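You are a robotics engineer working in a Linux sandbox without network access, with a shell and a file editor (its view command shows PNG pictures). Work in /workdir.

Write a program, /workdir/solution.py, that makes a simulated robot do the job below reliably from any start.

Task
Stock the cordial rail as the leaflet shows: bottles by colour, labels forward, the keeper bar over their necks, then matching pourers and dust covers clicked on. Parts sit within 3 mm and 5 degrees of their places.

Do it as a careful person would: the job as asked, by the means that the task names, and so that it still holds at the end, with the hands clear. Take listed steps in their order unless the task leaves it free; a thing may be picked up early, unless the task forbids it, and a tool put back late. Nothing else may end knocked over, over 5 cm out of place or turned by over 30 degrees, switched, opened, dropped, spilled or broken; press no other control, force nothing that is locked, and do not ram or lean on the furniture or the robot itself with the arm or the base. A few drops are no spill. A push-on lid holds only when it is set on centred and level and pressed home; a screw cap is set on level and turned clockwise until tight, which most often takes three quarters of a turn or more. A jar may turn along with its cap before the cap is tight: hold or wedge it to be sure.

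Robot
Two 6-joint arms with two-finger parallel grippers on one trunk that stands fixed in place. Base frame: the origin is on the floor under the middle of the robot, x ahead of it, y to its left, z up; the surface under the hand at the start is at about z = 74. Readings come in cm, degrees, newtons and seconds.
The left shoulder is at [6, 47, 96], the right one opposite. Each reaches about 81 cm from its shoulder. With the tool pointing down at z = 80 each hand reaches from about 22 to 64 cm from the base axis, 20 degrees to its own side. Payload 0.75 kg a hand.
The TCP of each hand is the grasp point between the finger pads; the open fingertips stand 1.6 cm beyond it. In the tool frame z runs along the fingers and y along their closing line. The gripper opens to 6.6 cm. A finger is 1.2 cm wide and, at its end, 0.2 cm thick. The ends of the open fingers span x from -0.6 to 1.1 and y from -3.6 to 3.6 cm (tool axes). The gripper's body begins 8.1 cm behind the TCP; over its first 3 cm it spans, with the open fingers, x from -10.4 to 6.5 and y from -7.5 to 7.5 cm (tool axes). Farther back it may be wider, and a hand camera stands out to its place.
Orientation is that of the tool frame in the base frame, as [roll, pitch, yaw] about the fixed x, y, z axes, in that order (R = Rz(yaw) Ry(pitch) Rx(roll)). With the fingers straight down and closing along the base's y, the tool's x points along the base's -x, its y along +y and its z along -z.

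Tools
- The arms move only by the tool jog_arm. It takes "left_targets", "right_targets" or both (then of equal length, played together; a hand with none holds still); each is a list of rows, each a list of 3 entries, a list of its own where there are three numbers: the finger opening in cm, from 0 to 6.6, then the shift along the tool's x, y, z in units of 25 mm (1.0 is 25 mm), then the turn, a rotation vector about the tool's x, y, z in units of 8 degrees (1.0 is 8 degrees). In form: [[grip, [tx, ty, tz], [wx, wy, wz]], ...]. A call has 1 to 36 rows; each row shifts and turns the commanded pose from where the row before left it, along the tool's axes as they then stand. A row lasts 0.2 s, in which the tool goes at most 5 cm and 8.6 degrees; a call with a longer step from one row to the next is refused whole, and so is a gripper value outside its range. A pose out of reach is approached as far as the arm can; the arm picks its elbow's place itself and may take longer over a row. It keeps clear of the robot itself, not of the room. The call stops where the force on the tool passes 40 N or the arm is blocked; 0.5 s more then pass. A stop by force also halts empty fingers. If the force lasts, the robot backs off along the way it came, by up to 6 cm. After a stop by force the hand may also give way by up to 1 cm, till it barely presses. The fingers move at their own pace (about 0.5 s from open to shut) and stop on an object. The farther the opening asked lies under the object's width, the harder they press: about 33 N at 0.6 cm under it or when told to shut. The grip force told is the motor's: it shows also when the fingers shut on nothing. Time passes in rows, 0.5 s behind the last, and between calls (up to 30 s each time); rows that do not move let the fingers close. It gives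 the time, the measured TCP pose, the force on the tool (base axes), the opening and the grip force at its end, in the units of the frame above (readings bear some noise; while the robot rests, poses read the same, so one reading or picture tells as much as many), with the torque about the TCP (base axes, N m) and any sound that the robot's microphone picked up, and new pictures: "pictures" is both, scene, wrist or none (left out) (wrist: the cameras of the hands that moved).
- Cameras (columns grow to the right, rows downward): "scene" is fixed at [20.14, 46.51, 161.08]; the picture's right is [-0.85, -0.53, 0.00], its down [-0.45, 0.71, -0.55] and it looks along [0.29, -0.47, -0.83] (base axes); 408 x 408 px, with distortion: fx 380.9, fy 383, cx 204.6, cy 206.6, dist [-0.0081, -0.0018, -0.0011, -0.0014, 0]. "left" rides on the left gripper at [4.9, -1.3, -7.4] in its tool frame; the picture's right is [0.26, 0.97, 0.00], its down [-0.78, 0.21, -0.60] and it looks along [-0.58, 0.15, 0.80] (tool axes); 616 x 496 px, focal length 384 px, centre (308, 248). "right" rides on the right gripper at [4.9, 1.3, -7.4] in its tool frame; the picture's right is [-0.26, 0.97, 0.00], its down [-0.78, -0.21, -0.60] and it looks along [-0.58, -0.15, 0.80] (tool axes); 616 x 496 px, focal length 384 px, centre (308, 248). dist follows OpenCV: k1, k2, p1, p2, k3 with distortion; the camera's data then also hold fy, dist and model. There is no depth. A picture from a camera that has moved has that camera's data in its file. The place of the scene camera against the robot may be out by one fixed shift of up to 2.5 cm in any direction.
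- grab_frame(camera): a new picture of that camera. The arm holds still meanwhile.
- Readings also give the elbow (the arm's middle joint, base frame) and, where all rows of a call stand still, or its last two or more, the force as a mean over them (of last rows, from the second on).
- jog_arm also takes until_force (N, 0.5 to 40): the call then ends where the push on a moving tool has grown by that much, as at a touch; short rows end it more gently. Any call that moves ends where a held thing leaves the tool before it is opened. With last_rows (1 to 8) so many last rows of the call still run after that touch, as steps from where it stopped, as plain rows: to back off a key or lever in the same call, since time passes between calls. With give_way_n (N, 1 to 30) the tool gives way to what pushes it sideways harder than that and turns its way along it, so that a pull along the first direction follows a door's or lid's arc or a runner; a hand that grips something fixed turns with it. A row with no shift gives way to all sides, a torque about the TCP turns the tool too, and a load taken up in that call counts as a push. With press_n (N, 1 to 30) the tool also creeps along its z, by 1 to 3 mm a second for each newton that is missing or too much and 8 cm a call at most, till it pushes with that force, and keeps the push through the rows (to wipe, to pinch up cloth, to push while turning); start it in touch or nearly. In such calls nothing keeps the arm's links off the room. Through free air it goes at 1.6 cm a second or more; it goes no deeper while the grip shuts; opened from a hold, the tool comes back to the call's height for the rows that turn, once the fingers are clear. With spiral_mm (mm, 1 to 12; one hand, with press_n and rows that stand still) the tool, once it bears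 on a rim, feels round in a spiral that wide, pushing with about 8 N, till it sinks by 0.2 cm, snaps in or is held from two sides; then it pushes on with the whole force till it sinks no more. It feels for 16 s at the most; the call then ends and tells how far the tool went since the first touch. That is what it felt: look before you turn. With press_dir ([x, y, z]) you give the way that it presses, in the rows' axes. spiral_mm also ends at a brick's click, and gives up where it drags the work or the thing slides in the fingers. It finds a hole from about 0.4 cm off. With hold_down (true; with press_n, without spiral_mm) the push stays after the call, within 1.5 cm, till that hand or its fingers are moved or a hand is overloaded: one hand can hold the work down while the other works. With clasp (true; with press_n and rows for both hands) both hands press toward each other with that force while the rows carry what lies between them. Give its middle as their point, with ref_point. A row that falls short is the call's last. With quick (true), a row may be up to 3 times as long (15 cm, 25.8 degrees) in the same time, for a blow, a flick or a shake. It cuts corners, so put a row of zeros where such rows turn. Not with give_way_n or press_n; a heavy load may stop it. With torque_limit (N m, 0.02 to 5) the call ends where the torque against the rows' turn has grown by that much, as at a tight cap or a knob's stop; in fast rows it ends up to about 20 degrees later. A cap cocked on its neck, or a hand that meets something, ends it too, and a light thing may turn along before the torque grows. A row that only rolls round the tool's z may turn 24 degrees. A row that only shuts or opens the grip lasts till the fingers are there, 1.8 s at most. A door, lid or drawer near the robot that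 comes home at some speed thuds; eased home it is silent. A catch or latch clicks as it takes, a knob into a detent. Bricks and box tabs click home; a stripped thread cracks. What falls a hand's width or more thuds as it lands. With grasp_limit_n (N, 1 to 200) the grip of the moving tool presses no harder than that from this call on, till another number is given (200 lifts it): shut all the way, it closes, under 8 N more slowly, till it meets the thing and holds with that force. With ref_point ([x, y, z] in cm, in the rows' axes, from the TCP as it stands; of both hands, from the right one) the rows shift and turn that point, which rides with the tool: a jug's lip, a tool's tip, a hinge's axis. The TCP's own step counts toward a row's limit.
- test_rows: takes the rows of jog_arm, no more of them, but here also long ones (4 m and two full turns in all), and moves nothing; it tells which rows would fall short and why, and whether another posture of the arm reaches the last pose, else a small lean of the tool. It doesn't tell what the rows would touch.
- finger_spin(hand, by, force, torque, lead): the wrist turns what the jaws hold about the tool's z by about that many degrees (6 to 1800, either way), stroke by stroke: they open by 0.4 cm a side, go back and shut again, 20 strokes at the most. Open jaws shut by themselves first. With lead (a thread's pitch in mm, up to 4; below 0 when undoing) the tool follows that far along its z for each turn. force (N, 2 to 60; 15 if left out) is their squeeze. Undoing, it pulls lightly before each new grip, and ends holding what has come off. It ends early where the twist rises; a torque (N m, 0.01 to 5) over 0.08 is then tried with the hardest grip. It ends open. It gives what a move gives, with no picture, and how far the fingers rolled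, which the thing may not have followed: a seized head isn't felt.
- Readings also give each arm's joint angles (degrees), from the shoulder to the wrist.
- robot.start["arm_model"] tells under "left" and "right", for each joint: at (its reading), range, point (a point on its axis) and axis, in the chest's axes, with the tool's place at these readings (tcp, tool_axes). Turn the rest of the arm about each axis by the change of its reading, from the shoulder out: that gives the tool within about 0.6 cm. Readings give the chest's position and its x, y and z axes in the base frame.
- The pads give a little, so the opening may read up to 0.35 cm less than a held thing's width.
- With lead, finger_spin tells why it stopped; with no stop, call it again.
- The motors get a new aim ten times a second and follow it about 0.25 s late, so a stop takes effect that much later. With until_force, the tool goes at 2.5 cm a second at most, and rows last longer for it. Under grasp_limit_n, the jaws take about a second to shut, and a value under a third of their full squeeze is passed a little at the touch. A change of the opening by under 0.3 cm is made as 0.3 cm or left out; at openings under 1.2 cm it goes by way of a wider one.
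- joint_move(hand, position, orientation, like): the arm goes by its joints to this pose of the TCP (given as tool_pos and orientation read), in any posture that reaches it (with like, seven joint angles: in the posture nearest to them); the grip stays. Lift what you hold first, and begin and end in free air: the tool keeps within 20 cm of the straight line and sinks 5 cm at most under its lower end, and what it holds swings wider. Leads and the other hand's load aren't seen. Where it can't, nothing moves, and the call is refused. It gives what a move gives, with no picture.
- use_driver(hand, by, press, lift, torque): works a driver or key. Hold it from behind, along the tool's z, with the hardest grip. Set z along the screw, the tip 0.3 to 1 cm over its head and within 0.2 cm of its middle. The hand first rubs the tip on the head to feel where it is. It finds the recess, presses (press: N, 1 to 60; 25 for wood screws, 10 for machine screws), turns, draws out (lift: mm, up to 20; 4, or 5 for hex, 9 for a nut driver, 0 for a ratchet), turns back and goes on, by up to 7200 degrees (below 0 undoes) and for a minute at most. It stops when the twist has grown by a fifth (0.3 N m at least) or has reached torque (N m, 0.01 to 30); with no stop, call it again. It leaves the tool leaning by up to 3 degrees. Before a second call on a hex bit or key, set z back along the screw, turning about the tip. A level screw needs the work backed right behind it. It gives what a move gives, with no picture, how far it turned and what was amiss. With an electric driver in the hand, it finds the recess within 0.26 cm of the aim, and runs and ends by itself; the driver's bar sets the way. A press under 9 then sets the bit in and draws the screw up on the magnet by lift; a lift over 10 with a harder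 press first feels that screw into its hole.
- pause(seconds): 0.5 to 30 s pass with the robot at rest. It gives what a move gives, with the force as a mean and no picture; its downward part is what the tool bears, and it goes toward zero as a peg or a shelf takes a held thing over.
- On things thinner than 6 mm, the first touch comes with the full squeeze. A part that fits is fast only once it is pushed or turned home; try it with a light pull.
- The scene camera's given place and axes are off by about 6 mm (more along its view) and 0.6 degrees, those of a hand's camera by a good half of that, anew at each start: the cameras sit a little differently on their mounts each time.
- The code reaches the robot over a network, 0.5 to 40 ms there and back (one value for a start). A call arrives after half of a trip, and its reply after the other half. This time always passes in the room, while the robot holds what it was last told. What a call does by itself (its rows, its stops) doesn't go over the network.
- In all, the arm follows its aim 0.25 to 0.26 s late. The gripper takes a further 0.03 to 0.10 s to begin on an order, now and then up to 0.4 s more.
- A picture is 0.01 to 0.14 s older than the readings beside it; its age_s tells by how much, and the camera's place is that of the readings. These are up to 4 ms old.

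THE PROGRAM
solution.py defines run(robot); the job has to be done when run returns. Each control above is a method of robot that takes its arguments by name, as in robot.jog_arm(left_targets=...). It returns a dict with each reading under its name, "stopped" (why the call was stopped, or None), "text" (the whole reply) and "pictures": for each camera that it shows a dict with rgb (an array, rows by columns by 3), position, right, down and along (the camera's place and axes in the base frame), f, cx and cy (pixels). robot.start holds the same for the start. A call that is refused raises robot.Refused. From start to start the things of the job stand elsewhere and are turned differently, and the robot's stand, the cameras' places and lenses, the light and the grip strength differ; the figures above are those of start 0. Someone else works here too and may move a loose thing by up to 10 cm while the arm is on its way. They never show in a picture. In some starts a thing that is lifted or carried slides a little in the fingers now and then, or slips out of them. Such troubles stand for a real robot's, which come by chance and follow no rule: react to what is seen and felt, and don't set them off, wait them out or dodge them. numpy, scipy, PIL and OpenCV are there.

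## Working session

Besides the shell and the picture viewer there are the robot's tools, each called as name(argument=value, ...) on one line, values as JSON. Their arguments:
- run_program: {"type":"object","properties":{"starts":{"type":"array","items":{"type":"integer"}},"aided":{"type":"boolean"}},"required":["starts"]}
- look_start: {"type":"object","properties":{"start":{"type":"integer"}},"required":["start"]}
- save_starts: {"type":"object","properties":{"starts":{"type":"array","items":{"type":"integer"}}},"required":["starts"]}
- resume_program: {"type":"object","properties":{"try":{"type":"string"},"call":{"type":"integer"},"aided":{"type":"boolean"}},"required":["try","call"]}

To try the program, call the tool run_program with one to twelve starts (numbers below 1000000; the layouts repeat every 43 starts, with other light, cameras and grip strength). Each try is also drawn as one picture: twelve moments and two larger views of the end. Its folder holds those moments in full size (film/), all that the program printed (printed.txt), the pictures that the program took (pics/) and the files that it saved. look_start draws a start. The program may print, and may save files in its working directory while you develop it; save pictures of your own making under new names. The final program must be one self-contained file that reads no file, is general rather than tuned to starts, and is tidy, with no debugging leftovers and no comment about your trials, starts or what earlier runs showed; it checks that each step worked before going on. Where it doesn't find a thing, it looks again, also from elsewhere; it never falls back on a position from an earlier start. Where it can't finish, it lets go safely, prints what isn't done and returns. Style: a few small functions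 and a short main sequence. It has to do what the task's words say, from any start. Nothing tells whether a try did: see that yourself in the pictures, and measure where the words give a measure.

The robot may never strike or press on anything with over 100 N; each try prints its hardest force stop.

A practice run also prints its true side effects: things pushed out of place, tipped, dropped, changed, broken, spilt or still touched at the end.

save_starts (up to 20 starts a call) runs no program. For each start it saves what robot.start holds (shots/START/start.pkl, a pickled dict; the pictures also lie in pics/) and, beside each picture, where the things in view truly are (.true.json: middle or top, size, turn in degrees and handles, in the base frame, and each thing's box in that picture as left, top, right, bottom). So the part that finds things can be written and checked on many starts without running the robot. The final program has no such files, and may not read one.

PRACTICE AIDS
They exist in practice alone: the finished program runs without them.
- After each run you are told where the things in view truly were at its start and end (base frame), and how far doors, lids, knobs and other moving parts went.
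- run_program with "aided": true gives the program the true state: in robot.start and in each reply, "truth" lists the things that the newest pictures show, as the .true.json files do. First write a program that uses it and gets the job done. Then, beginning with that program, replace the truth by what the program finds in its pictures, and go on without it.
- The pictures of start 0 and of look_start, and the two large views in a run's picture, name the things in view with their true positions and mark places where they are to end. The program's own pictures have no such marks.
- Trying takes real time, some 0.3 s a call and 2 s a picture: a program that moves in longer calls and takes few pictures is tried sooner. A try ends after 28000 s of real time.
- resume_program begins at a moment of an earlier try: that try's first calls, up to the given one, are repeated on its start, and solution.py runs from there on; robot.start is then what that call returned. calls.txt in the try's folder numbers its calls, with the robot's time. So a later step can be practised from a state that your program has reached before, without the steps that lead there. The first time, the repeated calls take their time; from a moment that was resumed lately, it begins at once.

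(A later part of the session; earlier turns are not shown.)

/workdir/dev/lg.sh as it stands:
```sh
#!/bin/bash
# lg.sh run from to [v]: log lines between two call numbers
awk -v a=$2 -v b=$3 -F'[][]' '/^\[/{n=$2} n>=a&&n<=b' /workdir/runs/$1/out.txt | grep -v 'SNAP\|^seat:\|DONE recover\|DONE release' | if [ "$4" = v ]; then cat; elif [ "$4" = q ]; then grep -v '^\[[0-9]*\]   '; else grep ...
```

run_program(starts=[11,12,14,15,16,17,18,19,20,21,22,23], aided=true)

```text
start 11: the program ran to its end; ended at 1988 s after 1297 calls; force stops 0; side effects: none; picture: runs/038_start11/film.png
truly, at the start (base frame, cm): cordial rail middle [46.2, 6.5, 81.1], turned 35.0 degrees; keeper bar middle [45.1, -14.6, 76.2], turned 2.0 degrees; apple cordial bottle middle [41.0, 40.1, 81.8], turned -101.0 degrees; cherry cordial bottle middle [48.3, 30.2, 81.8], turned -101.0 degrees; lemon cordial bottle middle [49.9, 38.4, 81.8], turned -101.0 degrees; blueberry cordial bottle middle [39.4, 31.9, 81.8], turned -101.0 degrees; green pourer middle [48.3, -21.0, 78.3], turned -88.0 degrees; green dust cover middle [36.6, -27.7, 76.9], turned -88.0 degrees; red pourer middle [36.4, -21.5, 78.3], turned -88.0 degrees; red dust cover middle [59.2, -31.7, 74.7], turned -80.0 degrees; yellow pourer middle [58.1, -23.6, 76.1], turned 105.0 degrees; yellow dust cover middle [42.6, -27.5, 76.9], turned -88.0 degrees; blue pourer middle [42.4, -21.3, 78.3], turned -88.0 degrees; blue dust cover middle [48.6, -27.2, 76.9], turned -88.0 degrees; pourer board middle [45.4, -21.1, 75.4], turned -88.0 degrees; bottle board middle [44.6, 35.1, 74.6], turned -101.0 degrees
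truly, at the end (base frame, cm): cordial rail middle [46.2, 6.5, 81.1], turned 35.0 degrees; keeper bar middle [46.1, 6.5, 87.0], turned 35.0 degrees; apple cordial bottle middle [38.5, 1.1, 81.8], turned 36.0 degrees; cherry cordial bottle middle [43.6, 4.6, 81.8], turned 33.0 degrees; lemon cordial bottle middle [48.7, 8.2, 81.8], turned 36.0 degrees; blueberry cordial bottle middle [53.8, 11.9, 81.8], turned 34.0 degrees; green pourer middle [38.5, 1.1, 90.3], turned -136.0 degrees; green dust cover middle [38.5, 1.1, 92.1], turned -151.0 degrees; red pourer middle [43.6, 4.6, 90.3], turned -149.0 degrees; red dust cover middle [43.6, 4.6, 92.1], turned 135.0 degrees; yellow pourer middle [48.7, 8.2, 90.3], turned -79.0 degrees; yellow dust cover middle [48.7, 8.2, 92.1], turned 17.0 degrees; blue pourer middle [53.8, 11.9, 90.3], turned -67.0 degrees; blue dust cover middle [53.8, 11.9, 92.1], turned 106.0 degrees; bottle board middle [44.6, 35.1, 74.6], turned -101.0 degrees; sugar tin middle [53.5, -51.0, 74.9], turned -90.0 degrees
[218] FAIL check_seat the yellow bottle does not sit right
[903] FAIL aim the red dust cover has slid in the fingers
[1076] FAIL fasten the blue dust cover did not click
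[1120] FAIL fasten the blue dust cover did not click
[1169] FAIL fasten the blue dust cover did not click
[1188] MOVED blue dust cover [39.2, -35.8, 75.7] [38.9, -37.1, 74.7] -138.0 142.0 93 [array([ 35.87,  42.04, 107.85]), array([ 38.69, -36.11,  76.45])
[1221] FAIL hand_over the blue dust cover is not where it was
[1252] FAIL aim the blue dust cover has slid in the fingers
[1297] END blue dust cover [53.68 12.   92.18] yaw 176.4 tilt 0.0 truth ([53.8, 11.9, 92.1], 106.0, 0)
[1297] real 2492 cpu 160 pics 193

start 12: the program ran to its end; ended at 1723 s after 1126 calls; force stops 0; side effects: none; picture: runs/038_start12/film.png
truly, at the start (base frame, cm): cordial rail middle [51.7, 9.5, 81.1], turned -108.0 degrees; keeper bar middle [47.8, -14.6, 76.2], turned 1.0 degrees; apple cordial bottle middle [38.4, 41.0, 81.8], turned -83.0 degrees; cherry cordial bottle middle [48.3, 33.8, 81.8], turned -83.0 degrees; lemon cordial bottle middle [47.3, 42.1, 81.8], turned -83.0 degrees; blueberry cordial bottle middle [39.4, 32.7, 81.8], turned -83.0 degrees; green pourer middle [51.0, -21.0, 78.3], turned -89.0 degrees; green dust cover middle [39.1, -27.5, 76.9], turned -89.0 degrees; red pourer middle [35.1, -20.0, 76.1], turned -29.0 degrees; red dust cover middle [57.1, -27.0, 76.9], turned -89.0 degrees; yellow pourer middle [66.1, -28.8, 75.3], turned 109.0 degrees; yellow dust cover middle [45.1, -27.3, 76.9], turned -89.0 degrees; blue pourer middle [45.0, -21.1, 78.3], turned -89.0 degrees; blue dust cover middle [48.5, -25.3, 75.5], turned 25.0 degrees; pourer board middle [48.0, -21.1, 75.4], turned -89.0 degrees; bottle board middle [43.4, 37.4, 74.6], turned -83.0 degrees
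truly, at the end (base frame, cm): cordial rail middle [51.7, 9.5, 81.1], turned -108.0 degrees; keeper bar middle [51.8, 9.5, 87.0], turned 72.0 degrees; apple cordial bottle middle [54.7, 18.3, 81.8], turned -110.0 degrees; cherry cordial bottle middle [52.8, 12.5, 81.8], turned -109.0 degrees; lemon cordial bottle middle [50.8, 6.5, 81.8], turned -108.0 degrees; blueberry cordial bottle middle [48.9, 0.7, 81.8], turned -109.0 degrees; green pourer middle [54.7, 18.3, 90.3], turned 62.0 degrees; green dust cover middle [54.7, 18.3, 92.1], turned 43.0 degrees; red pourer middle [52.8, 12.5, 90.3], turned 99.0 degrees; red dust cover middle [52.8, 12.5, 92.1], turned -78.0 degrees; yellow pourer middle [50.8, 6.5, 90.3], turned -115.0 degrees; yellow dust cover middle [50.8, 6.5, 92.1], turned 30.0 degrees; blue pourer middle [48.9, 0.7, 90.3], turned 10.0 degrees; blue dust cover middle [48.9, 0.7, 92.1], turned -137.0 degrees; bottle board middle [43.4, 37.4, 74.6], turned -83.0 degrees; sugar tin middle [53.5, -51.0, 74.9], turned -90.0 degrees
[139] FAIL check_seat the blue bottle does not sit right
[183] FAIL aim the blue bottle is not seen in the hand
[832] FAIL hand_over the green dust cover is not where it was
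[839] FAIL hand_over the green dust cover is not where it was
[846] FAIL hand_over the green dust cover is not where it was
[1126] END blue dust cover [48.87  0.08 92.18] yaw 20.3 tilt 0.0 truth ([48.9, 0.7, 92.1], -137.0, 0)
[1126] real 2147 cpu 150 pics 169

start 14: the program ran to its end; ended at 1668 s after 1132 calls; force stops 0; side effects: none; picture: runs/038_start14/film.png
truly, at the start (base frame, cm): cordial rail middle [46.3, 8.9, 81.1], turned -113.0 degrees; keeper bar middle [46.1, -12.4, 76.2], turned -3.0 degrees; apple cordial bottle middle [39.9, 40.5, 81.8], turned -97.0 degrees; cherry cordial bottle middle [47.8, 31.1, 81.8], turned -97.0 degrees; lemon cordial bottle middle [48.8, 39.4, 81.8], turned -97.0 degrees; blueberry cordial bottle middle [38.8, 32.2, 81.8], turned -97.0 degrees; green pourer middle [48.8, -19.1, 78.3], turned -93.0 degrees; green dust cover middle [36.5, -24.7, 76.9], turned -93.0 degrees; red pourer middle [31.3, -20.3, 76.1], turned 61.0 degrees; red dust cover middle [57.5, -25.0, 75.5], turned 75.0 degrees; yellow pourer middle [54.8, -19.4, 78.3], turned -93.0 degrees; yellow dust cover middle [42.5, -25.0, 76.9], turned -93.0 degrees; blue pourer middle [42.8, -18.8, 78.3], turned -93.0 degrees; blue dust cover middle [48.5, -25.3, 76.9], turned -93.0 degrees; pourer board middle [45.8, -18.9, 75.4], turned -93.0 degrees; bottle board middle [43.8, 35.8, 74.6], turned -97.0 degrees
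truly, at the end (base frame, cm): cordial rail middle [46.3, 8.9, 81.1], turned -113.0 degrees; keeper bar middle [46.4, 8.9, 87.0], turned 67.0 degrees; apple cordial bottle middle [49.9, 17.4, 81.8], turned -113.0 degrees; cherry cordial bottle middle [47.5, 11.8, 81.8], turned -112.0 degrees; lemon cordial bottle middle [45.2, 6.0, 81.8], turned -112.0 degrees; blueberry cordial bottle middle [42.8, 0.2, 81.8], turned -112.0 degrees; green pourer middle [49.9, 17.4, 90.3], turned 29.0 degrees; green dust cover middle [49.9, 17.4, 92.1], turned -94.0 degrees; red pourer middle [47.5, 11.8, 90.3], turned -131.0 degrees; red dust cover middle [47.5, 11.8, 92.1], turned -135.0 degrees; yellow pourer middle [45.2, 6.0, 90.3], turned -139.0 degrees; yellow dust cover middle [45.2, 6.0, 92.1], turned 23.0 degrees; blue pourer middle [42.8, 0.2, 90.3], turned 60.0 degrees; blue dust cover middle [42.8, 0.2, 92.1], turned -148.0 degrees; bottle board middle [43.8, 35.8, 74.6], turned -97.0 degrees; sugar tin middle [53.5, -51.0, 74.9], turned -90.0 degrees
[109] FAIL aim the blue bottle is not seen in the hand
[445] FAIL insert the keeper bar did not go in
[588] FAIL pick the right arm stopped: right hand out of reach, approached as far as the arm can
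[1132] END blue dust cover [42.61  0.44 92.18] yaw 132.5 tilt 0.0 truth ([42.8, 0.2, 92.1], -148.0, 0)
[1132] real 2064 cpu 148 pics 161

start 15: the program ran to its end; ended at 2062 s after 1377 calls; force stops 0; side effects: none; picture: runs/038_start15/film.png
truly, at the start (base frame, cm): cordial rail middle [49.0, 12.8, 81.1], turned -57.0 degrees; keeper bar middle [44.9, -10.5, 76.2], turned -2.0 degrees; apple cordial bottle middle [41.2, 45.5, 81.8], turned -97.0 degrees; cherry cordial bottle middle [49.1, 36.1, 81.8], turned -97.0 degrees; lemon cordial bottle middle [50.1, 44.4, 81.8], turned -97.0 degrees; blueberry cordial bottle middle [40.1, 37.2, 81.8], turned -97.0 degrees; green pourer middle [47.7, -17.1, 78.3], turned -92.0 degrees; green dust cover middle [31.2, -21.9, 75.5], turned -69.0 degrees; red pourer middle [35.7, -16.8, 78.3], turned -92.0 degrees; red dust cover middle [57.1, -24.7, 75.5], turned -11.0 degrees; yellow pourer middle [70.1, -15.2, 75.3], turned 17.0 degrees; yellow dust cover middle [37.5, -22.2, 75.5], turned 55.0 degrees; blue pourer middle [41.7, -16.9, 78.3], turned -92.0 degrees; blue dust cover middle [45.2, -23.6, 75.5], turned -46.0 degrees; bottle board middle [45.1, 40.8, 74.6], turned -97.0 degrees; pourer board middle [44.7, -17.0, 75.4], turned -92.0 degrees
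truly, at the end (base frame, cm): cordial rail middle [49.0, 12.8, 81.1], turned -57.0 degrees; keeper bar middle [49.0, 12.8, 87.0], turned 123.0 degrees; apple cordial bottle middle [43.9, 20.6, 81.8], turned -58.0 degrees; cherry cordial bottle middle [47.3, 15.4, 81.8], turned -56.0 degrees; lemon cordial bottle middle [50.7, 10.2, 81.8], turned -56.0 degrees; blueberry cordial bottle middle [54.0, 4.8, 81.8], turned -56.0 degrees; green pourer middle [43.9, 20.6, 90.3], turned -52.0 degrees; green dust cover middle [43.9, 20.6, 92.1], turned 100.0 degrees; red pourer middle [47.3, 15.4, 90.3], turned 160.0 degrees; red dust cover middle [47.3, 15.4, 92.1], turned -86.0 degrees; yellow pourer middle [50.7, 10.2, 90.3], turned -106.0 degrees; yellow dust cover middle [50.7, 10.2, 92.1], turned -85.0 degrees; blue pourer middle [54.0, 4.8, 90.3], turned -6.0 degrees; blue dust cover middle [54.0, 4.8, 92.1], turned -171.0 degrees; bottle board middle [45.1, 40.8, 74.6], turned -97.0 degrees; sugar tin middle [53.5, -46.0, 74.9], turned -90.0 degrees
[89] FAIL pick the fingers missed the blue bottle
[178] FAIL check_seat the blue bottle does not sit right
[364] FAIL pick the left arm stopped: stopped in row 2 (left hand): the held thing left the tool; the commanded pose is now the measured one
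[449] FAIL check_seat the red bottle does not sit right
[534] FAIL check_seat the red bottle does not sit right
[1377] END blue dust cover [54.85  5.27 92.18] yaw 33.3 tilt 0.0 truth ([54.0, 4.8, 92.1], -171.0, 0)
[1377] real 2450 cpu 164 pics 205

start 16: the program ran to its end; ended at 1703 s after 1107 calls; force stops 0; side effects: none; picture: runs/038_start16/film.png
truly, at the start (base frame, cm): cordial rail middle [46.3, 11.5, 81.1], turned 144.0 degrees; keeper bar middle [46.4, -15.1, 76.2], turned 3.0 degrees; apple cordial bottle middle [41.1, 44.2, 81.8], turned -101.0 degrees; cherry cordial bottle middle [48.3, 34.2, 81.8], turned -101.0 degrees; lemon cordial bottle middle [49.9, 42.5, 81.8], turned -101.0 degrees; blueberry cordial bottle middle [39.4, 36.0, 81.8], turned -101.0 degrees; green pourer middle [49.8, -21.4, 78.3], turned -87.0 degrees; green dust cover middle [38.2, -28.3, 76.9], turned -87.0 degrees; red pourer middle [37.8, -22.1, 78.3], turned -87.0 degrees; red dust cover middle [52.7, -32.0, 74.7], turned -101.0 degrees; yellow pourer middle [60.8, -20.2, 76.1], turned -25.0 degrees; yellow dust cover middle [44.2, -27.9, 76.9], turned -87.0 degrees; blue pourer middle [43.8, -21.7, 78.3], turned -87.0 degrees; blue dust cover middle [48.1, -25.2, 75.5], turned 93.0 degrees; pourer board middle [46.8, -21.6, 75.4], turned -87.0 degrees
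truly, at the end (base frame, cm): cordial rail middle [46.3, 11.5, 81.1], turned 144.0 degrees; keeper bar middle [46.4, 11.5, 87.0], turned 144.0 degrees; apple cordial bottle middle [53.9, 6.0, 81.8], turned 142.0 degrees; cherry cordial bottle middle [48.9, 9.6, 81.8], turned 142.0 degrees; lemon cordial bottle middle [43.9, 13.3, 81.8], turned 143.0 degrees; blueberry cordial bottle middle [38.9, 17.0, 81.8], turned 141.0 degrees; green pourer middle [53.9, 6.0, 90.3], turned -155.0 degrees; green dust cover middle [53.9, 6.0, 92.1], turned 30.0 degrees; red pourer middle [48.9, 9.6, 90.3], turned -30.0 degrees; red dust cover middle [48.9, 9.6, 92.1], turned 91.0 degrees; yellow pourer middle [43.9, 13.3, 90.3], turned -177.0 degrees; yellow dust cover middle [43.9, 13.3, 92.1], turned 25.0 degrees; blue pourer middle [38.9, 17.0, 90.3], turned -21.0 degrees; blue dust cover middle [38.9, 17.0, 92.1], turned 115.0 degrees; bottle board middle [44.6, 39.2, 74.6], turned -101.0 degrees; sugar tin middle [53.5, -51.0, 74.9], turned -90.0 degrees
[367] FAIL check_seat the blue bottle does not sit right
[517] FAIL insert the keeper bar did not go in
[1021] FAIL pick the fingers missed the blue dust cover
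[1107] END blue dust cover [38.83 17.42 92.18] yaw -91.7 tilt 0.0 truth ([38.9, 17.0, 92.1], 115.0, 0)
[1107] real 2093 cpu 145 pics 168

start 17: the program ran to its end; ended at 1649 s after 1066 calls; force stops 0; side effects: none; picture: runs/038_start17/film.png
truly, at the start (base frame, cm): cordial rail middle [46.4, 1.3, 81.1], turned 150.0 degrees; keeper bar middle [43.5, -15.5, 76.2], turned -4.0 degrees; apple cordial bottle middle [40.5, 36.4, 81.8], turned -69.0 degrees; cherry cordial bottle middle [51.9, 31.7, 81.8], turned -69.0 degrees; lemon cordial bottle middle [48.9, 39.5, 81.8], turned -69.0 degrees; blueberry cordial bottle middle [43.4, 28.5, 81.8], turned -69.0 degrees; green pourer middle [46.0, -22.1, 78.3], turned -94.0 degrees; green dust cover middle [33.7, -27.5, 76.9], turned -94.0 degrees; red pourer middle [34.1, -21.4, 78.3], turned -94.0 degrees; red dust cover middle [65.3, -30.5, 74.7], turned -21.0 degrees; yellow pourer middle [59.4, -19.7, 75.3], turned 98.0 degrees; yellow dust cover middle [39.6, -27.9, 76.9], turned -94.0 degrees; blue pourer middle [40.1, -21.7, 78.3], turned -94.0 degrees; blue dust cover middle [49.0, -27.4, 75.5], turned 86.0 degrees; pourer board middle [43.0, -21.9, 75.4], turned -94.0 degrees; bottle board middle [46.2, 34.0, 74.6], turned -69.0 degrees
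truly, at the end (base frame, cm): cordial rail middle [46.4, 1.3, 81.1], turned 150.0 degrees; keeper bar middle [46.4, 1.2, 87.0], turned 150.0 degrees; apple cordial bottle middle [54.4, -3.4, 81.8], turned 150.0 degrees; cherry cordial bottle middle [49.1, -0.3, 81.8], turned 152.0 degrees; lemon cordial bottle middle [43.8, 2.8, 81.8], turned 151.0 degrees; blueberry cordial bottle middle [38.3, 6.0, 81.8], turned 149.0 degrees; green pourer middle [54.4, -3.4, 90.3], turned -147.0 degrees; green dust cover middle [54.4, -3.4, 92.1], turned 44.0 degrees; red pourer middle [49.1, -0.3, 90.3], turned -23.0 degrees; red dust cover middle [49.1, -0.3, 92.1], turned -105.0 degrees; yellow pourer middle [43.8, 2.8, 90.3], turned -166.0 degrees; yellow dust cover middle [43.8, 2.8, 92.1], turned 32.0 degrees; blue pourer middle [38.3, 6.0, 90.3], turned 168.0 degrees; blue dust cover middle [38.3, 6.0, 92.1], turned -163.0 degrees; bottle board middle [46.1, 34.0, 74.6], turned -69.0 degrees; sugar tin middle [53.5, -51.0, 74.9], turned -90.0 degrees
[143] FAIL check_seat the green bottle does not sit right
[304] FAIL check_seat the red bottle does not sit right
[1066] END blue dust cover [38.03  5.9  92.18] yaw 40.0 tilt 0.0 truth ([38.3, 6.0, 92.1], -163.0, 0)
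[1066] real 2011 cpu 140 pics 160

start 18: the program ran to its end; ended at 1610 s after 1071 calls; force stops 0; side effects: none; picture: runs/038_start18/film.png
truly, at the start (base frame, cm): cordial rail middle [52.1, 8.6, 81.1], turned 24.0 degrees; keeper bar middle [50.1, -15.4, 76.2], turned 1.0 degrees; apple cordial bottle middle [46.8, 40.2, 81.8], turned -106.0 degrees; cherry cordial bottle middle [53.1, 29.6, 81.8], turned -106.0 degrees; lemon cordial bottle middle [55.5, 37.6, 81.8], turned -106.0 degrees; blueberry cordial bottle middle [44.5, 32.1, 81.8], turned -106.0 degrees; green pourer middle [53.2, -21.8, 78.3], turned -89.0 degrees; green dust cover middle [37.5, -25.8, 75.5], turned 24.0 degrees; red pourer middle [41.2, -22.0, 78.3], turned -89.0 degrees; red dust cover middle [63.0, -29.0, 75.5], turned -66.0 degrees; yellow pourer middle [67.6, -19.2, 75.3], turned 169.0 degrees; yellow dust cover middle [47.2, -28.1, 76.9], turned -89.0 degrees; blue pourer middle [47.2, -21.9, 78.3], turned -89.0 degrees; blue dust cover middle [56.3, -26.8, 75.5], turned 147.0 degrees; pourer board middle [50.2, -21.9, 75.4], turned -89.0 degrees; bottle board middle [50.0, 34.9, 74.6], turned -106.0 degrees
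truly, at the end (base frame, cm): cordial rail middle [52.1, 8.6, 81.1], turned 24.0 degrees; keeper bar middle [52.1, 8.7, 87.0], turned -156.0 degrees; apple cordial bottle middle [43.5, 4.9, 81.8], turned 23.0 degrees; cherry cordial bottle middle [49.2, 7.4, 81.8], turned 25.0 degrees; lemon cordial bottle middle [54.8, 9.9, 81.8], turned 23.0 degrees; blueberry cordial bottle middle [60.5, 12.3, 81.8], turned 23.0 degrees; green pourer middle [43.5, 4.9, 90.3], turned -30.0 degrees; green dust cover middle [43.5, 4.9, 92.1], turned -106.0 degrees; red pourer middle [49.2, 7.4, 90.3], turned 154.0 degrees; red dust cover middle [49.2, 7.4, 92.1], turned -81.0 degrees; yellow pourer middle [54.8, 9.9, 90.3], turned -133.0 degrees; yellow dust cover middle [54.8, 9.9, 92.1], turned 39.0 degrees; blue pourer middle [60.5, 12.3, 90.3], turned -98.0 degrees; blue dust cover middle [60.5, 12.3, 92.1], turned -90.0 degrees; bottle board middle [50.0, 34.9, 74.6], turned -106.0 degrees; sugar tin middle [58.5, -51.0, 74.9], turned -90.0 degrees

[1071] END blue dust cover [60.22 12.88 92.18] yaw 68.3 tilt 0.0 truth ([60.5, 12.3, 92.1], -90.0, 0)
[1071] real 2005 cpu 133 pics 153

start 19: the program ran to its end; ended at 1637 s after 1076 calls; force stops 0; side effects: none; picture: runs/038_start19/film.png
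truly, at the start (base frame, cm): cordial rail middle [56.8, 5.2, 81.1], turned -90.0 degrees; keeper bar middle [51.8, -15.6, 76.2], turned 5.0 degrees; apple cordial bottle middle [47.3, 39.6, 81.8], turned -85.0 degrees; cherry cordial bottle middle [57.0, 32.0, 81.8], turned -85.0 degrees; lemon cordial bottle middle [56.3, 40.4, 81.8], turned -85.0 degrees; blueberry cordial bottle middle [48.0, 31.3, 81.8], turned -85.0 degrees; green pourer middle [55.4, -21.8, 78.3], turned -85.0 degrees; green dust cover middle [43.3, -27.2, 75.5], turned 56.0 degrees; red pourer middle [43.5, -22.9, 78.3], turned -85.0 degrees; red dust cover middle [60.9, -27.7, 75.5], turned -88.0 degrees; yellow pourer middle [60.9, -24.6, 76.1], turned 61.0 degrees; yellow dust cover middle [51.2, -27.0, 75.5], turned 175.0 degrees; blue pourer middle [49.4, -22.3, 78.3], turned -85.0 degrees; blue dust cover middle [56.0, -28.0, 76.9], turned -85.0 degrees; pourer board middle [52.4, -22.1, 75.4], turned -85.0 degrees; bottle board middle [52.1, 35.8, 74.6], turned -85.0 degrees
truly, at the end (base frame, cm): cordial rail middle [56.8, 5.2, 81.1], turned -90.0 degrees; keeper bar middle [56.8, 5.1, 87.0], turned 90.0 degrees; apple cordial bottle middle [56.9, 14.4, 81.8], turned -90.0 degrees; cherry cordial bottle middle [56.9, 8.3, 81.8], turned -88.0 degrees; lemon cordial bottle middle [56.9, 2.1, 81.8], turned -87.0 degrees; blueberry cordial bottle middle [57.0, -4.1, 81.8], turned -91.0 degrees; green pourer middle [56.9, 14.4, 90.3], turned -49.0 degrees; green dust cover middle [56.9, 14.4, 92.1], turned -66.0 degrees; red pourer middle [56.9, 8.3, 90.3], turned 90.0 degrees; red dust cover middle [56.9, 8.3, 92.1], turned -170.0 degrees; yellow pourer middle [56.9, 2.1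, 90.3], turned -45.0 degrees; yellow dust cover middle [56.9, 2.1, 92.1], turned -174.0 degrees; blue pourer middle [57.0, -4.1, 90.3], turned -169.0 degrees; blue dust cover middle [57.0, -4.1, 92.1], turned -13.0 degrees; bottle board middle [52.2, 35.8, 74.6], turned -85.0 degrees; sugar tin middle [58.5, -51.0, 74.9], turned -90.0 degrees
[640] FAIL pick the fingers missed the yellow pourer
[648] FAIL pick the yellow pourer is not where it was
[661] FAIL pick the yellow pourer is not where it was
[1076] END blue dust cover [56.72 -4.37 92.18] yaw -129.4 tilt 0.0 truth ([57.0, -4.1, 92.1], -13.0, 0)
[1076] real 2046 cpu 145 pics 171

start 20: the program ran to its end; ended at 2242 s after 1538 calls; force stops 0; side effects: none; picture: runs/038_start20/film.png
truly, at the start (base frame, cm): cordial rail middle [52.9, 12.3, 81.1], turned -71.0 degrees; keeper bar middle [47.2, -8.4, 76.2], turned -6.0 degrees; apple cordial bottle middle [43.0, 43.7, 81.8], turned -100.0 degrees; cherry cordial bottle middle [50.4, 33.8, 81.8], turned -100.0 degrees; lemon cordial bottle middle [51.9, 42.1, 81.8], turned -100.0 degrees; blueberry cordial bottle middle [41.5, 35.4, 81.8], turned -100.0 degrees; green pourer middle [49.6, -15.2, 78.3], turned -96.0 degrees; green dust cover middle [37.0, -20.1, 76.9], turned -96.0 degrees; red pourer middle [33.3, -12.0, 76.1], turned -17.0 degrees; red dust cover middle [59.5, -18.5, 75.5], turned 138.0 degrees; yellow pourer middle [55.5, -15.8, 78.3], turned -96.0 degrees; yellow dust cover middle [43.0, -20.7, 76.9], turned -96.0 degrees; blue pourer middle [43.6, -14.6, 78.3], turned -96.0 degrees; blue dust cover middle [46.9, -19.2, 75.5], turned 8.0 degrees; pourer board middle [46.6, -14.9, 75.4], turned -96.0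 degrees; bottle board middle [46.7, 38.8, 74.6], turned -100.0 degrees
truly, at the end (base frame, cm): cordial rail middle [52.9, 12.3, 81.1], turned -71.0 degrees; keeper bar middle [53.0, 12.3, 87.0], turned 109.0 degrees; apple cordial bottle middle [49.7, 21.2, 81.8], turned -72.0 degrees; cherry cordial bottle middle [51.9, 15.3, 81.8], turned -71.0 degrees; lemon cordial bottle middle [53.8, 9.4, 81.8], turned -71.0 degrees; blueberry cordial bottle middle [56.0, 3.5, 81.8], turned -70.0 degrees; green pourer middle [49.7, 21.2, 90.3], turned -25.0 degrees; green dust cover middle [49.7, 21.2, 92.2], turned 101.0 degrees; red pourer middle [51.9, 15.3, 90.3], turned 20.0 degrees; red dust cover middle [51.9, 15.3, 92.1], turned -139.0 degrees; yellow pourer middle [53.8, 9.4, 90.3], turned 47.0 degrees; yellow dust cover middle [53.8, 9.4, 92.1], turned -160.0 degrees; blue pourer middle [56.0, 3.5, 90.3], turned 33.0 degrees; blue dust cover middle [56.0, 3.5, 92.1], turned -83.0 degrees; bottle board middle [46.7, 38.7, 74.6], turned -100.0 degrees; sugar tin middle [53.5, -51.0, 74.9], turned -90.0 degrees
[106] FAIL carry something is in the way of the blue bottle
[186] FAIL check_seat the blue bottle does not sit right
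[275] FAIL check_seat the blue bottle does not sit right
[510] FAIL check_seat the green bottle does not sit right
[615] FAIL pick the blue bottle is not where it was
[1538] END blue dust cover [55.83  3.89 92.18] yaw 112.3 tilt 0.0 truth ([56.0, 3.5, 92.1], -83.0, 0)
[1538] real 2681 cpu 168 pics 211

start 21: the program ran to its end; ended at 1859 s after 1232 calls; force stops 0; side effects: none; picture: runs/038_start21/film.png
truly, at the start (base frame, cm): cordial rail middle [52.1, 14.2, 81.1], turned 138.0 degrees; keeper bar middle [50.5, -15.5, 76.2], turned 0.0 degrees; apple cordial bottle middle [46.3, 42.7, 81.8], turned -85.0 degrees; cherry cordial bottle middle [56.0, 35.1, 81.8], turned -85.0 degrees; lemon cordial bottle middle [55.3, 43.5, 81.8], turned -85.0 degrees; blueberry cordial bottle middle [47.0, 34.3, 81.8], turned -85.0 degrees; green pourer middle [53.5, -22.0, 78.3], turned -90.0 degrees; green dust cover middle [37.9, -26.2, 75.5], turned 159.0 degrees; red pourer middle [41.5, -22.0, 78.3], turned -90.0 degrees; red dust cover middle [66.8, -29.5, 75.1], turned 48.0 degrees; yellow pourer middle [69.1, -25.0, 75.3], turned -19.0 degrees; yellow dust cover middle [47.5, -28.2, 76.9], turned -90.0 degrees; blue pourer middle [47.5, -22.0, 78.3], turned -90.0 degrees; blue dust cover middle [54.8, -27.8, 75.5], turned -136.0 degrees; bottle board middle [51.2, 38.9, 74.6], turned -85.0 degrees
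truly, at the end (base frame, cm): cordial rail middle [52.1, 14.2, 81.1], turned 138.0 degrees; keeper bar middle [52.1, 14.2, 87.0], turned 138.0 degrees; apple cordial bottle middle [59.2, 8.1, 81.8], turned 138.0 degrees; cherry cordial bottle middle [54.4, 12.1, 81.8], turned 140.0 degrees; lemon cordial bottle middle [49.8, 16.2, 81.8], turned 137.0 degrees; blueberry cordial bottle middle [45.1, 20.4, 81.8], turned 140.0 degrees; green pourer middle [59.2, 8.1, 90.3], turned -79.0 degrees; green dust cover middle [59.2, 8.1, 92.1], turned -95.0 degrees; red pourer middle [54.4, 12.1, 90.3], turned 17.0 degrees; red dust cover middle [54.4, 12.1, 92.1], turned 29.0 degrees; yellow pourer middle [49.8, 16.2, 90.3], turned -42.0 degrees; yellow dust cover middle [49.8, 16.2, 92.1], turned -169.0 degrees; blue pourer middle [45.1, 20.4, 90.3], turned 115.0 degrees; blue dust cover middle [45.1, 20.4, 92.1], turned 90.0 degrees; bottle board middle [51.0, 39.0, 74.6], turned -85.0 degrees; sugar tin middle [58.5, -51.0, 74.9], turned -90.0 degrees
[351] FAIL check_seat the blue bottle does not sit right
[1039] MOVED yellow dust cover [36.9, -4.7, 76.0] [35.3, -4.7, 74.7] 123.0 64.0 93 [array([ 36.  ,  42.03, 107.88]), array([35.91, -4.47, 76.86])]
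[1043] FAIL put_down the right arm stopped: right hand out of reach, approached as far as the arm can
[1046] FAIL recover the right arm stopped: right hand out of reach, approached as far as the arm can
[1049] FAIL recover the right arm stopped: right hand out of reach, approached as far as the arm can
[1098] FAIL aim the yellow dust cover has slid in the fingers
[1232] END blue dust cover [45.21 20.39 92.18] yaw -99.3 tilt 0.0 truth ([45.1, 20.4, 92.1], 90.0, 0)
[1232] real 2329 cpu 149 pics 186

start 22: the program ran to its end; ended at 2050 s after 1331 calls; force stops 0; side effects: none; picture: runs/038_start22/film.png
truly, at the start (base frame, cm): cordial rail middle [48.9, 12.6, 81.1], turned -88.0 degrees; keeper bar middle [43.0, -12.4, 76.2], turned -3.0 degrees; apple cordial bottle middle [37.4, 42.2, 81.8], turned -81.0 degrees; cherry cordial bottle middle [47.6, 35.3, 81.8], turned -81.0 degrees; lemon cordial bottle middle [46.3, 43.6, 81.8], turned -81.0 degrees; blueberry cordial bottle middle [38.7, 33.9, 81.8], turned -81.0 degrees; green pourer middle [45.6, -19.0, 78.3], turned -93.0 degrees; green dust cover middle [33.3, -24.6, 76.9], turned -93.0 degrees; red pourer middle [33.6, -18.4, 78.3], turned -93.0 degrees; red dust cover middle [70.2, -29.0, 74.7], turned -175.0 degrees; yellow pourer middle [61.1, -13.9, 75.9], turned -64.0 degrees; yellow dust cover middle [39.3, -24.9, 76.9], turned -93.0 degrees; blue pourer middle [39.6, -18.7, 78.3], turned -93.0 degrees; blue dust cover middle [45.3, -25.2, 76.9], turned -93.0 degrees; bottle board middle [42.5, 38.8, 74.6], turned -81.0 degrees; pourer board middle [42.6, -18.9, 75.4], turned -93.0 degrees
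truly, at the end (base frame, cm): cordial rail middle [48.9, 12.6, 81.1], turned -88.0 degrees; keeper bar middle [49.0, 12.6, 87.0], turned 92.0 degrees; apple cordial bottle middle [48.7, 21.8, 81.8], turned -87.0 degrees; cherry cordial bottle middle [48.8, 15.6, 81.8], turned -87.0 degrees; lemon cordial bottle middle [49.0, 9.5, 81.8], turned -87.0 degrees; blueberry cordial bottle middle [49.3, 3.3, 81.8], turned -89.0 degrees; green pourer middle [48.7, 21.8, 90.3], turned 102.0 degrees; green dust cover middle [48.7, 21.8, 92.1], turned 103.0 degrees; red pourer middle [48.8, 15.6, 90.3], turned 24.0 degrees; red dust cover middle [48.8, 15.6, 92.1], turned 63.0 degrees; yellow pourer middle [49.0, 9.5, 90.3], turned -112.0 degrees; yellow dust cover middle [49.0, 9.5, 92.1], turned 23.0 degrees; blue pourer middle [49.3, 3.3, 90.3], turned 10.0 degrees; blue dust cover middle [49.3, 3.3, 92.1], turned -162.0 degrees; bottle board middle [42.5, 38.7, 74.6], turned -81.0 degrees; sugar tin middle [53.5, -51.0, 74.9], turned -90.0 degrees
[196] FAIL insert the yellow bottle did not go in
[397] FAIL check_seat the green bottle does not sit right
[485] FAIL check_seat the green bottle does not sit right
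[558] FAIL check_seat the green bottle does not sit right
[1045] FAIL aim the green dust cover has slid in the fingers
[1060] FAIL aim the green dust cover has slid in the fingers
[1125] FAIL pick the fingers missed the red dust cover
[1331] END blue dust cover [49.58  3.61 92.18] yaw 33.3 tilt 0.0 truth ([49.3, 3.3, 92.1], -162.0, 0)
[1331] real 2423 cpu 161 pics 199

start 23: the program ran to its end; ended at 7432 s after 3319 calls; force stops 0; side effects: cr blueberry cover on the floor; picture: runs/038_start23/film.png
truly, at the start (base frame, cm): cordial rail middle [57.8, 5.5, 81.1], turned 105.0 degrees; keeper bar middle [55.1, -14.7, 76.2], turned -1.0 degrees; apple cordial bottle middle [47.8, 37.4, 81.8], turned -72.0 degrees; cherry cordial bottle middle [58.9, 32.2, 81.8], turned -72.0 degrees; lemon cordial bottle middle [56.3, 40.2, 81.8], turned -72.0 degrees; blueberry cordial bottle middle [50.3, 29.4, 81.8], turned -72.0 degrees; green pourer middle [57.9, -21.3, 78.3], turned -91.0 degrees; green dust cover middle [45.8, -27.2, 76.9], turned -91.0 degrees; red pourer middle [45.9, -21.0, 78.3], turned -91.0 degrees; red dust cover middle [68.1, -24.1, 75.5], turned 50.0 degrees; yellow pourer middle [63.9, -21.4, 78.3], turned -91.0 degrees; yellow dust cover middle [51.8, -27.4, 76.9], turned -91.0 degrees; blue pourer middle [51.9, -21.2, 78.3], turned -91.0 degrees; blue dust cover middle [57.8, -27.5, 76.9], turned -91.0 degrees; pourer board middle [54.9, -21.2, 75.4], turned -91.0 degrees
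truly, at the end (base frame, cm): cordial rail middle [57.8, 5.5, 81.1], turned 105.0 degrees; keeper bar middle [57.9, 5.4, 87.0], turned 105.0 degrees; apple cordial bottle middle [60.3, -3.4, 81.8], turned 106.0 degrees; cherry cordial bottle middle [58.7, 2.5, 81.8], turned 105.0 degrees; lemon cordial bottle middle [57.1, 8.4, 81.8], turned 105.0 degrees; blueberry cordial bottle middle [55.3, 14.4, 81.8], turned 106.0 degrees; green pourer middle [60.3, -3.4, 90.3], turned -38.0 degrees; green dust cover middle [60.3, -3.4, 92.1], turned -34.0 degrees; red pourer middle [58.7, 2.5, 90.3], turned -29.0 degrees; red dust cover middle [58.7, 2.5, 92.1], turned 3.0 degrees; yellow pourer middle [57.1, 8.4, 90.3], turned -41.0 degrees; yellow dust cover middle [57.1, 8.4, 92.1], turned -44.0 degrees; blue pourer middle [55.3, 14.4, 90.3], turned 82.0 degrees; bottle board middle [53.4, 34.8, 74.6], turned -72.0 degrees; pourer board middle [55.2, -21.2, 75.4], turned -91.0 degrees; sugar tin middle [63.5, -51.0, 74.9], turned -90.0 degrees
[785] FAIL insert the blue pourer did not go in
[904] FAIL pick the fingers missed the red dust cover
[1103] MOVED blue dust cover [36.8, -3.0, 76.2] [18.3, -18.7, 1.4] 10.0 -55.0 112 [array([ 35.8 ,  41.91, 107.87]), array([36.63, -2.65, 76.74])]
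[1104] MOVED blue dust cover [18.3, -18.7, 1.4] [19.4, -21.5, 0.7] -55.0 119.0 93 [array([ 35.8 ,  41.91, 107.87]), array([36.67, -2.73, 76.75])]
[1388] FAIL locate the blue dust cover was not found
[1659] FAIL locate the blue dust cover was not found
[1934] FAIL locate the blue dust cover was not found
[2208] FAIL locate the blue dust cover was not found
[2483] FAIL locate the blue dust cover was not found
[2761] FAIL locate the blue dust cover was not found
[3039] FAIL locate the blue dust cover was not found
[3318] FAIL locate the blue dust cover was not found
[3319] END blue dust cover None truth ([19.4, -21.5, 0.7], 119.0, 93)
[3319] real 6202 cpu 418 pics 1130
```

```bash
cd /workdir; W=210 bash dev/lg.sh 038_start23 1050 1112 v | tail -50
```

```text
[1053] right slide 1 moved [0.01 -0. -0.23] F [1. 2. 3.] w 1.18 miss [-0.04 -0.07 -0.27] [0.12 -0.1 0.06] seat [-0.04 -0.07 -0.27] [0.12 -0.1 1.46]
[1054] right slide 1 moved [0.02 0. -0.3] F [-2. -1. 2.] w 1.18 miss [0.02 0.01 -0.32] [0.13 -0.09 0.] seat [0.02 0.01 -0.32] [0.13 -0.09 1.16]
[1055] right slide 1 moved [-0.08 0.05 -0.18] F [1. 2. 2.] w 1.18 miss [0.04 0.33 -0.2] [0.06 -0.04 0.06] seat [0.04 0.33 -0.2] [0.04 -0.04 0.98]
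[1056] right slide 1 moved [0.03 -0.03 -0.21] F [1. 2. 3.] w 1.18 miss [-0.1 0.17 -0.26] [0.09 -0.07 0.08] seat [-0.1 0.17 -0.26] [0.08 -0.08 0.76]
[1057] right slide 1 moved [0.01 -0.02 -0.23] F [1. 2. 2.] w 1.18 miss [-0.09 0.16 -0.19] [0.09 -0.09 0.1] seat [-0.09 0.16 -0.19] [0.09 -0.09 0.53]
[1058] right slide 1 moved [0.02 0.01 -0.22] F [2. 2. 2.] w 1.18 miss [-0.1 0.17 -0.3] [0.12 -0.08 0.11] seat [-0.1 0.17 -0.3] [0.11 -0.09 0.31]
[1058] right sink 15 moved [0.1 -0.09 -3.48] F [2. 2. 2.] w 1.18 miss [-0.1 0.17 -0.3] [0.12 -0.08 0.11] seat [-0.1 0.17 -0.3] [0.11 -0.09 0.31]
[1058] DONE insert yellow dust cover [57.27 8.72 92.49] yaw -125.5 tilt 0.2 truth ([57.1, 8.5, 92.2], -44.0, 1) t 1996
[1061] !! None ['heard: snap']
[1061] right press 3 moved [-0.03 -0.04 -0.15] F [-3. -6. 12.] w 1.18 miss [-0.2 0.17 -0.11] [0.08 -0.13 -0.03] seat [-0.2 0.17 -0.11] [0.07 -0.14 0.17]
[1063] right grip 1 moved [0.03 -0.07 -0.03] F [4. 5. -0.] w 3.07 miss [-0.28 -0.18 -0.] [0.03 -0.04 -0.04] 
[1064] right slide 1 moved [-0.41 -0.38 0.61] F [10. 13. -1.] w 3.07 miss [-0.07 -0.09 0.04] [0.04 0.01 0.22] 
[1065] right slide 1 moved [-0.76 -1.04 0.53] F [10. 12. -2.] w 3.07 miss [-0.11 0.06 -0.36] [0.19 -0.11 -0.02] 
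[1066] right slide 1 moved [-1.71 -1.8 1.62] F [7. 10. -2.] w 3.07 miss [0.15 -0.08 -0.36] [0.16 -0.19 0.16] 
[1066] DONE fasten yellow dust cover [57.15 8.8 92.18] yaw -125.2 tilt 0.0 truth ([57.1, 8.4, 92.1], -44.0, 0) t 2008
[1071] fit blue dust cover 149 0.96 turn [0.22 0.02 -0.] move [-0. 0.01 -0.02] pic 164
[1071] fit blue dust cover 149 0.96 turn [0.01 0. -0.] move [-0. 0. -0.] pic 164
[1071] DONE locate blue dust cover [58.1 -27.23 76.76] yaw -50.0 tilt 0.3 truth ([57.8, -27.5, 76.9], -92.0, 0) t 2017
[1071] ROUTE blue dust cover 30.5 right w 1.52 3.12 0.0 tilt 18 cam under at [-0.09 0.14 2.71] -> DETOUR cpu 1.1
[1072] right grip 1 moved [0.04 -0.02 -0.] F [-13. -2. 1.] w 3.07 miss [-0.03 -0.09 -0.03] [0.04 -0.02 -0.] 
[1074] fit blue dust cover 78 1.0 turn [1.44 -1.04 -0.01] move [0.03 -0.01 0.03] pic 165
[1078] right line_up 4 moved [0.23 0.49 -1.42] F [-8. -2. 2.] w 3.07 miss [0.38 -0.29 -0.15] [0.09 -0.03 0.09] 
[1079] fit blue dust cover 78 1.0 turn [0.45 -0.23 0.] move [0.02 -0.02 0.07] pic 166
[1083] right line_up 4 moved [-0.05 0.14 -0.59] F [-8. -3. 2.] w 3.07 miss [-0.03 0.12 -0.03] [-0.03 -0.03 -0.] 
[1084] right slide 1 moved [0.31 0.86 -2.2] F [-9. -2. 2.] w 3.07 miss [0.04 -0.03 0.22] [-0. 0.03 0.04] 
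[1085] right grip 1 moved [0.11 0.08 0.01] F [-7. -2. 2.] w 1.37 miss [-0.08 -0.38 0.28] [0.1 0.11 0.05] 
[1086] right slide 1 moved [-0.03 0.01 0.16] F [-1. -1. -3.] w 1.37 miss [-0.25 0.41 0.05] [-0.03 0.01 -0.14] 
[1087] right slide 1 moved [0.28 0.11 0.86] F [8. 3. -5.] w 1.37 miss [-0. -0.46 -0.09] [0.25 0.12 0.31] 
[1088] right slide 1 moved [-0.08 0. 0.34] F [7. 1. -4.] w 1.37 miss [0.1 -0.49 0.02] [0.17 0.12 0.16] 
[1089] right slide 1 moved [-0.19 0.03 0.67] F [7. 2. -3.] w 1.37 miss [0.23 -0.23 0.27] [-0.02 0.15 0.02] 
[1090] right slide 1 moved [-0.4 -0.18 1.12] F [0. 1. -4.] w 1.37 miss [-0.26 0.89 0.31] [-0.42 -0.03 -0.35] 
[1091] fit blue dust cover 38 0.93 turn [-0.93 0.05 -0.02] move [-0.01 0.02 0.06] pic 167
[1091] DONE pick blue dust cover [57.73 -27.33 80.07] yaw -49.5 tilt 1.1 truth ([57.5, -27.5, 80.0], -91.0, 1) t 2039
[1096] right line_up 4 moved [-0.05 -0.21 -1.48] F [1. 1. 2.] w 1.37 miss [-0.22 0.03 0.18] [-0.07 0.01 0.] 
[1097] right slide 1 moved [0.03 -0. -0.24] F [0. 2. 2.] w 1.37 miss [-0.25 -0.07 0.06] [-0.04 0.01 -0.02] 
[1098] right slide 1 moved [-0.01 -0. -0.23] F [1. 0. 2.] w 1.37 miss [-0.25 -0.07 0.04] [-0.05 0.01 -0.04] 
[1099] right slide 1 moved [0. -0. -0.21] F [1. 1. 2.] w 1.37 miss [-0.26 -0.08 0.03] [-0.05 0.01 -0.03] 
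[1100] right slide 1 moved [-0.01 -0.02 -0.13] F [0. 1. 2.] w 1.37 miss [-0.26 -0.08 0.01] [-0.06 -0.01 0.06] 
[1101] right slide 1 moved [0.02 -0.01 -0.09] F [1. 1. 6.] w 1.37 miss [-0.18 -0.1 -0.18] [-0.03 -0.02 0.19] 
[1102] right slide 1 moved [0.02 0.02 -0.01] F [-1. -1. 7.] w 1.36 miss [-0.2 -0.19 -0.19] [-0.01 -0.01 0.39] 
[1102] right sink 6 moved [0.06 -0.02 -0.91] F [-1. -1. 7.] w 1.36 miss [-0.2 -0.19 -0.19] [-0.01 -0.01 0.39] 
[1103] MOVED blue dust cover [36.8, -3.0, 76.2] [18.3, -18.7, 1.4] 10.0 -55.0 112 [array([35.8 , 41.91, 107.87]), array([36.63, -2.65, 76.74])]
[1104] !! None ['heard: thud']
[1104] right grip 1 moved [0.04 -0.08 0.01] F [-0. -1. -0.] w 2.76 miss [-0.19 0.04 -0.02] [0.03 -0.09 0.01] 
[1104] MOVED blue dust cover [18.3, -18.7, 1.4] [19.4, -21.5, 0.7] -55.0 119.0 93 [array([35.8 , 41.91, 107.87]), array([36.67, -2.73, 76.75])]
[1105] right slide 1 moved [-0.17 0.07 0.48] F [5. 8. -3.] w 2.76 miss [-0.16 0.26 -0.18] [-0.07 -0.02 -0.21] 
[1106] right slide 1 moved [-0.21 0.04 1.63] F [4. 8. -4.] w 2.76 miss [0.09 -0.04 -0.05] [-0.11 0.02 -0.07] 
[1107] right slide 1 moved [-0.2 -0.08 2.79] F [-1. -1. -5.] w 2.76 miss [-0.47 0.09 -0.08] [-0. -0.05 -0.06] 
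[1107] DONE put_down blue dust cover [37.12 -2.73 76.29] yaw 51.4 tilt 25.5 truth ([19.4, -21.5, 0.7], 119.0, 93) t 2059
[1108] right grip 1 moved [0. 0.05 0.13] F [1. 1. -4.] w 6.57 miss [-0.37 0.07 -0.06] [0. -0. 0.07] 
```

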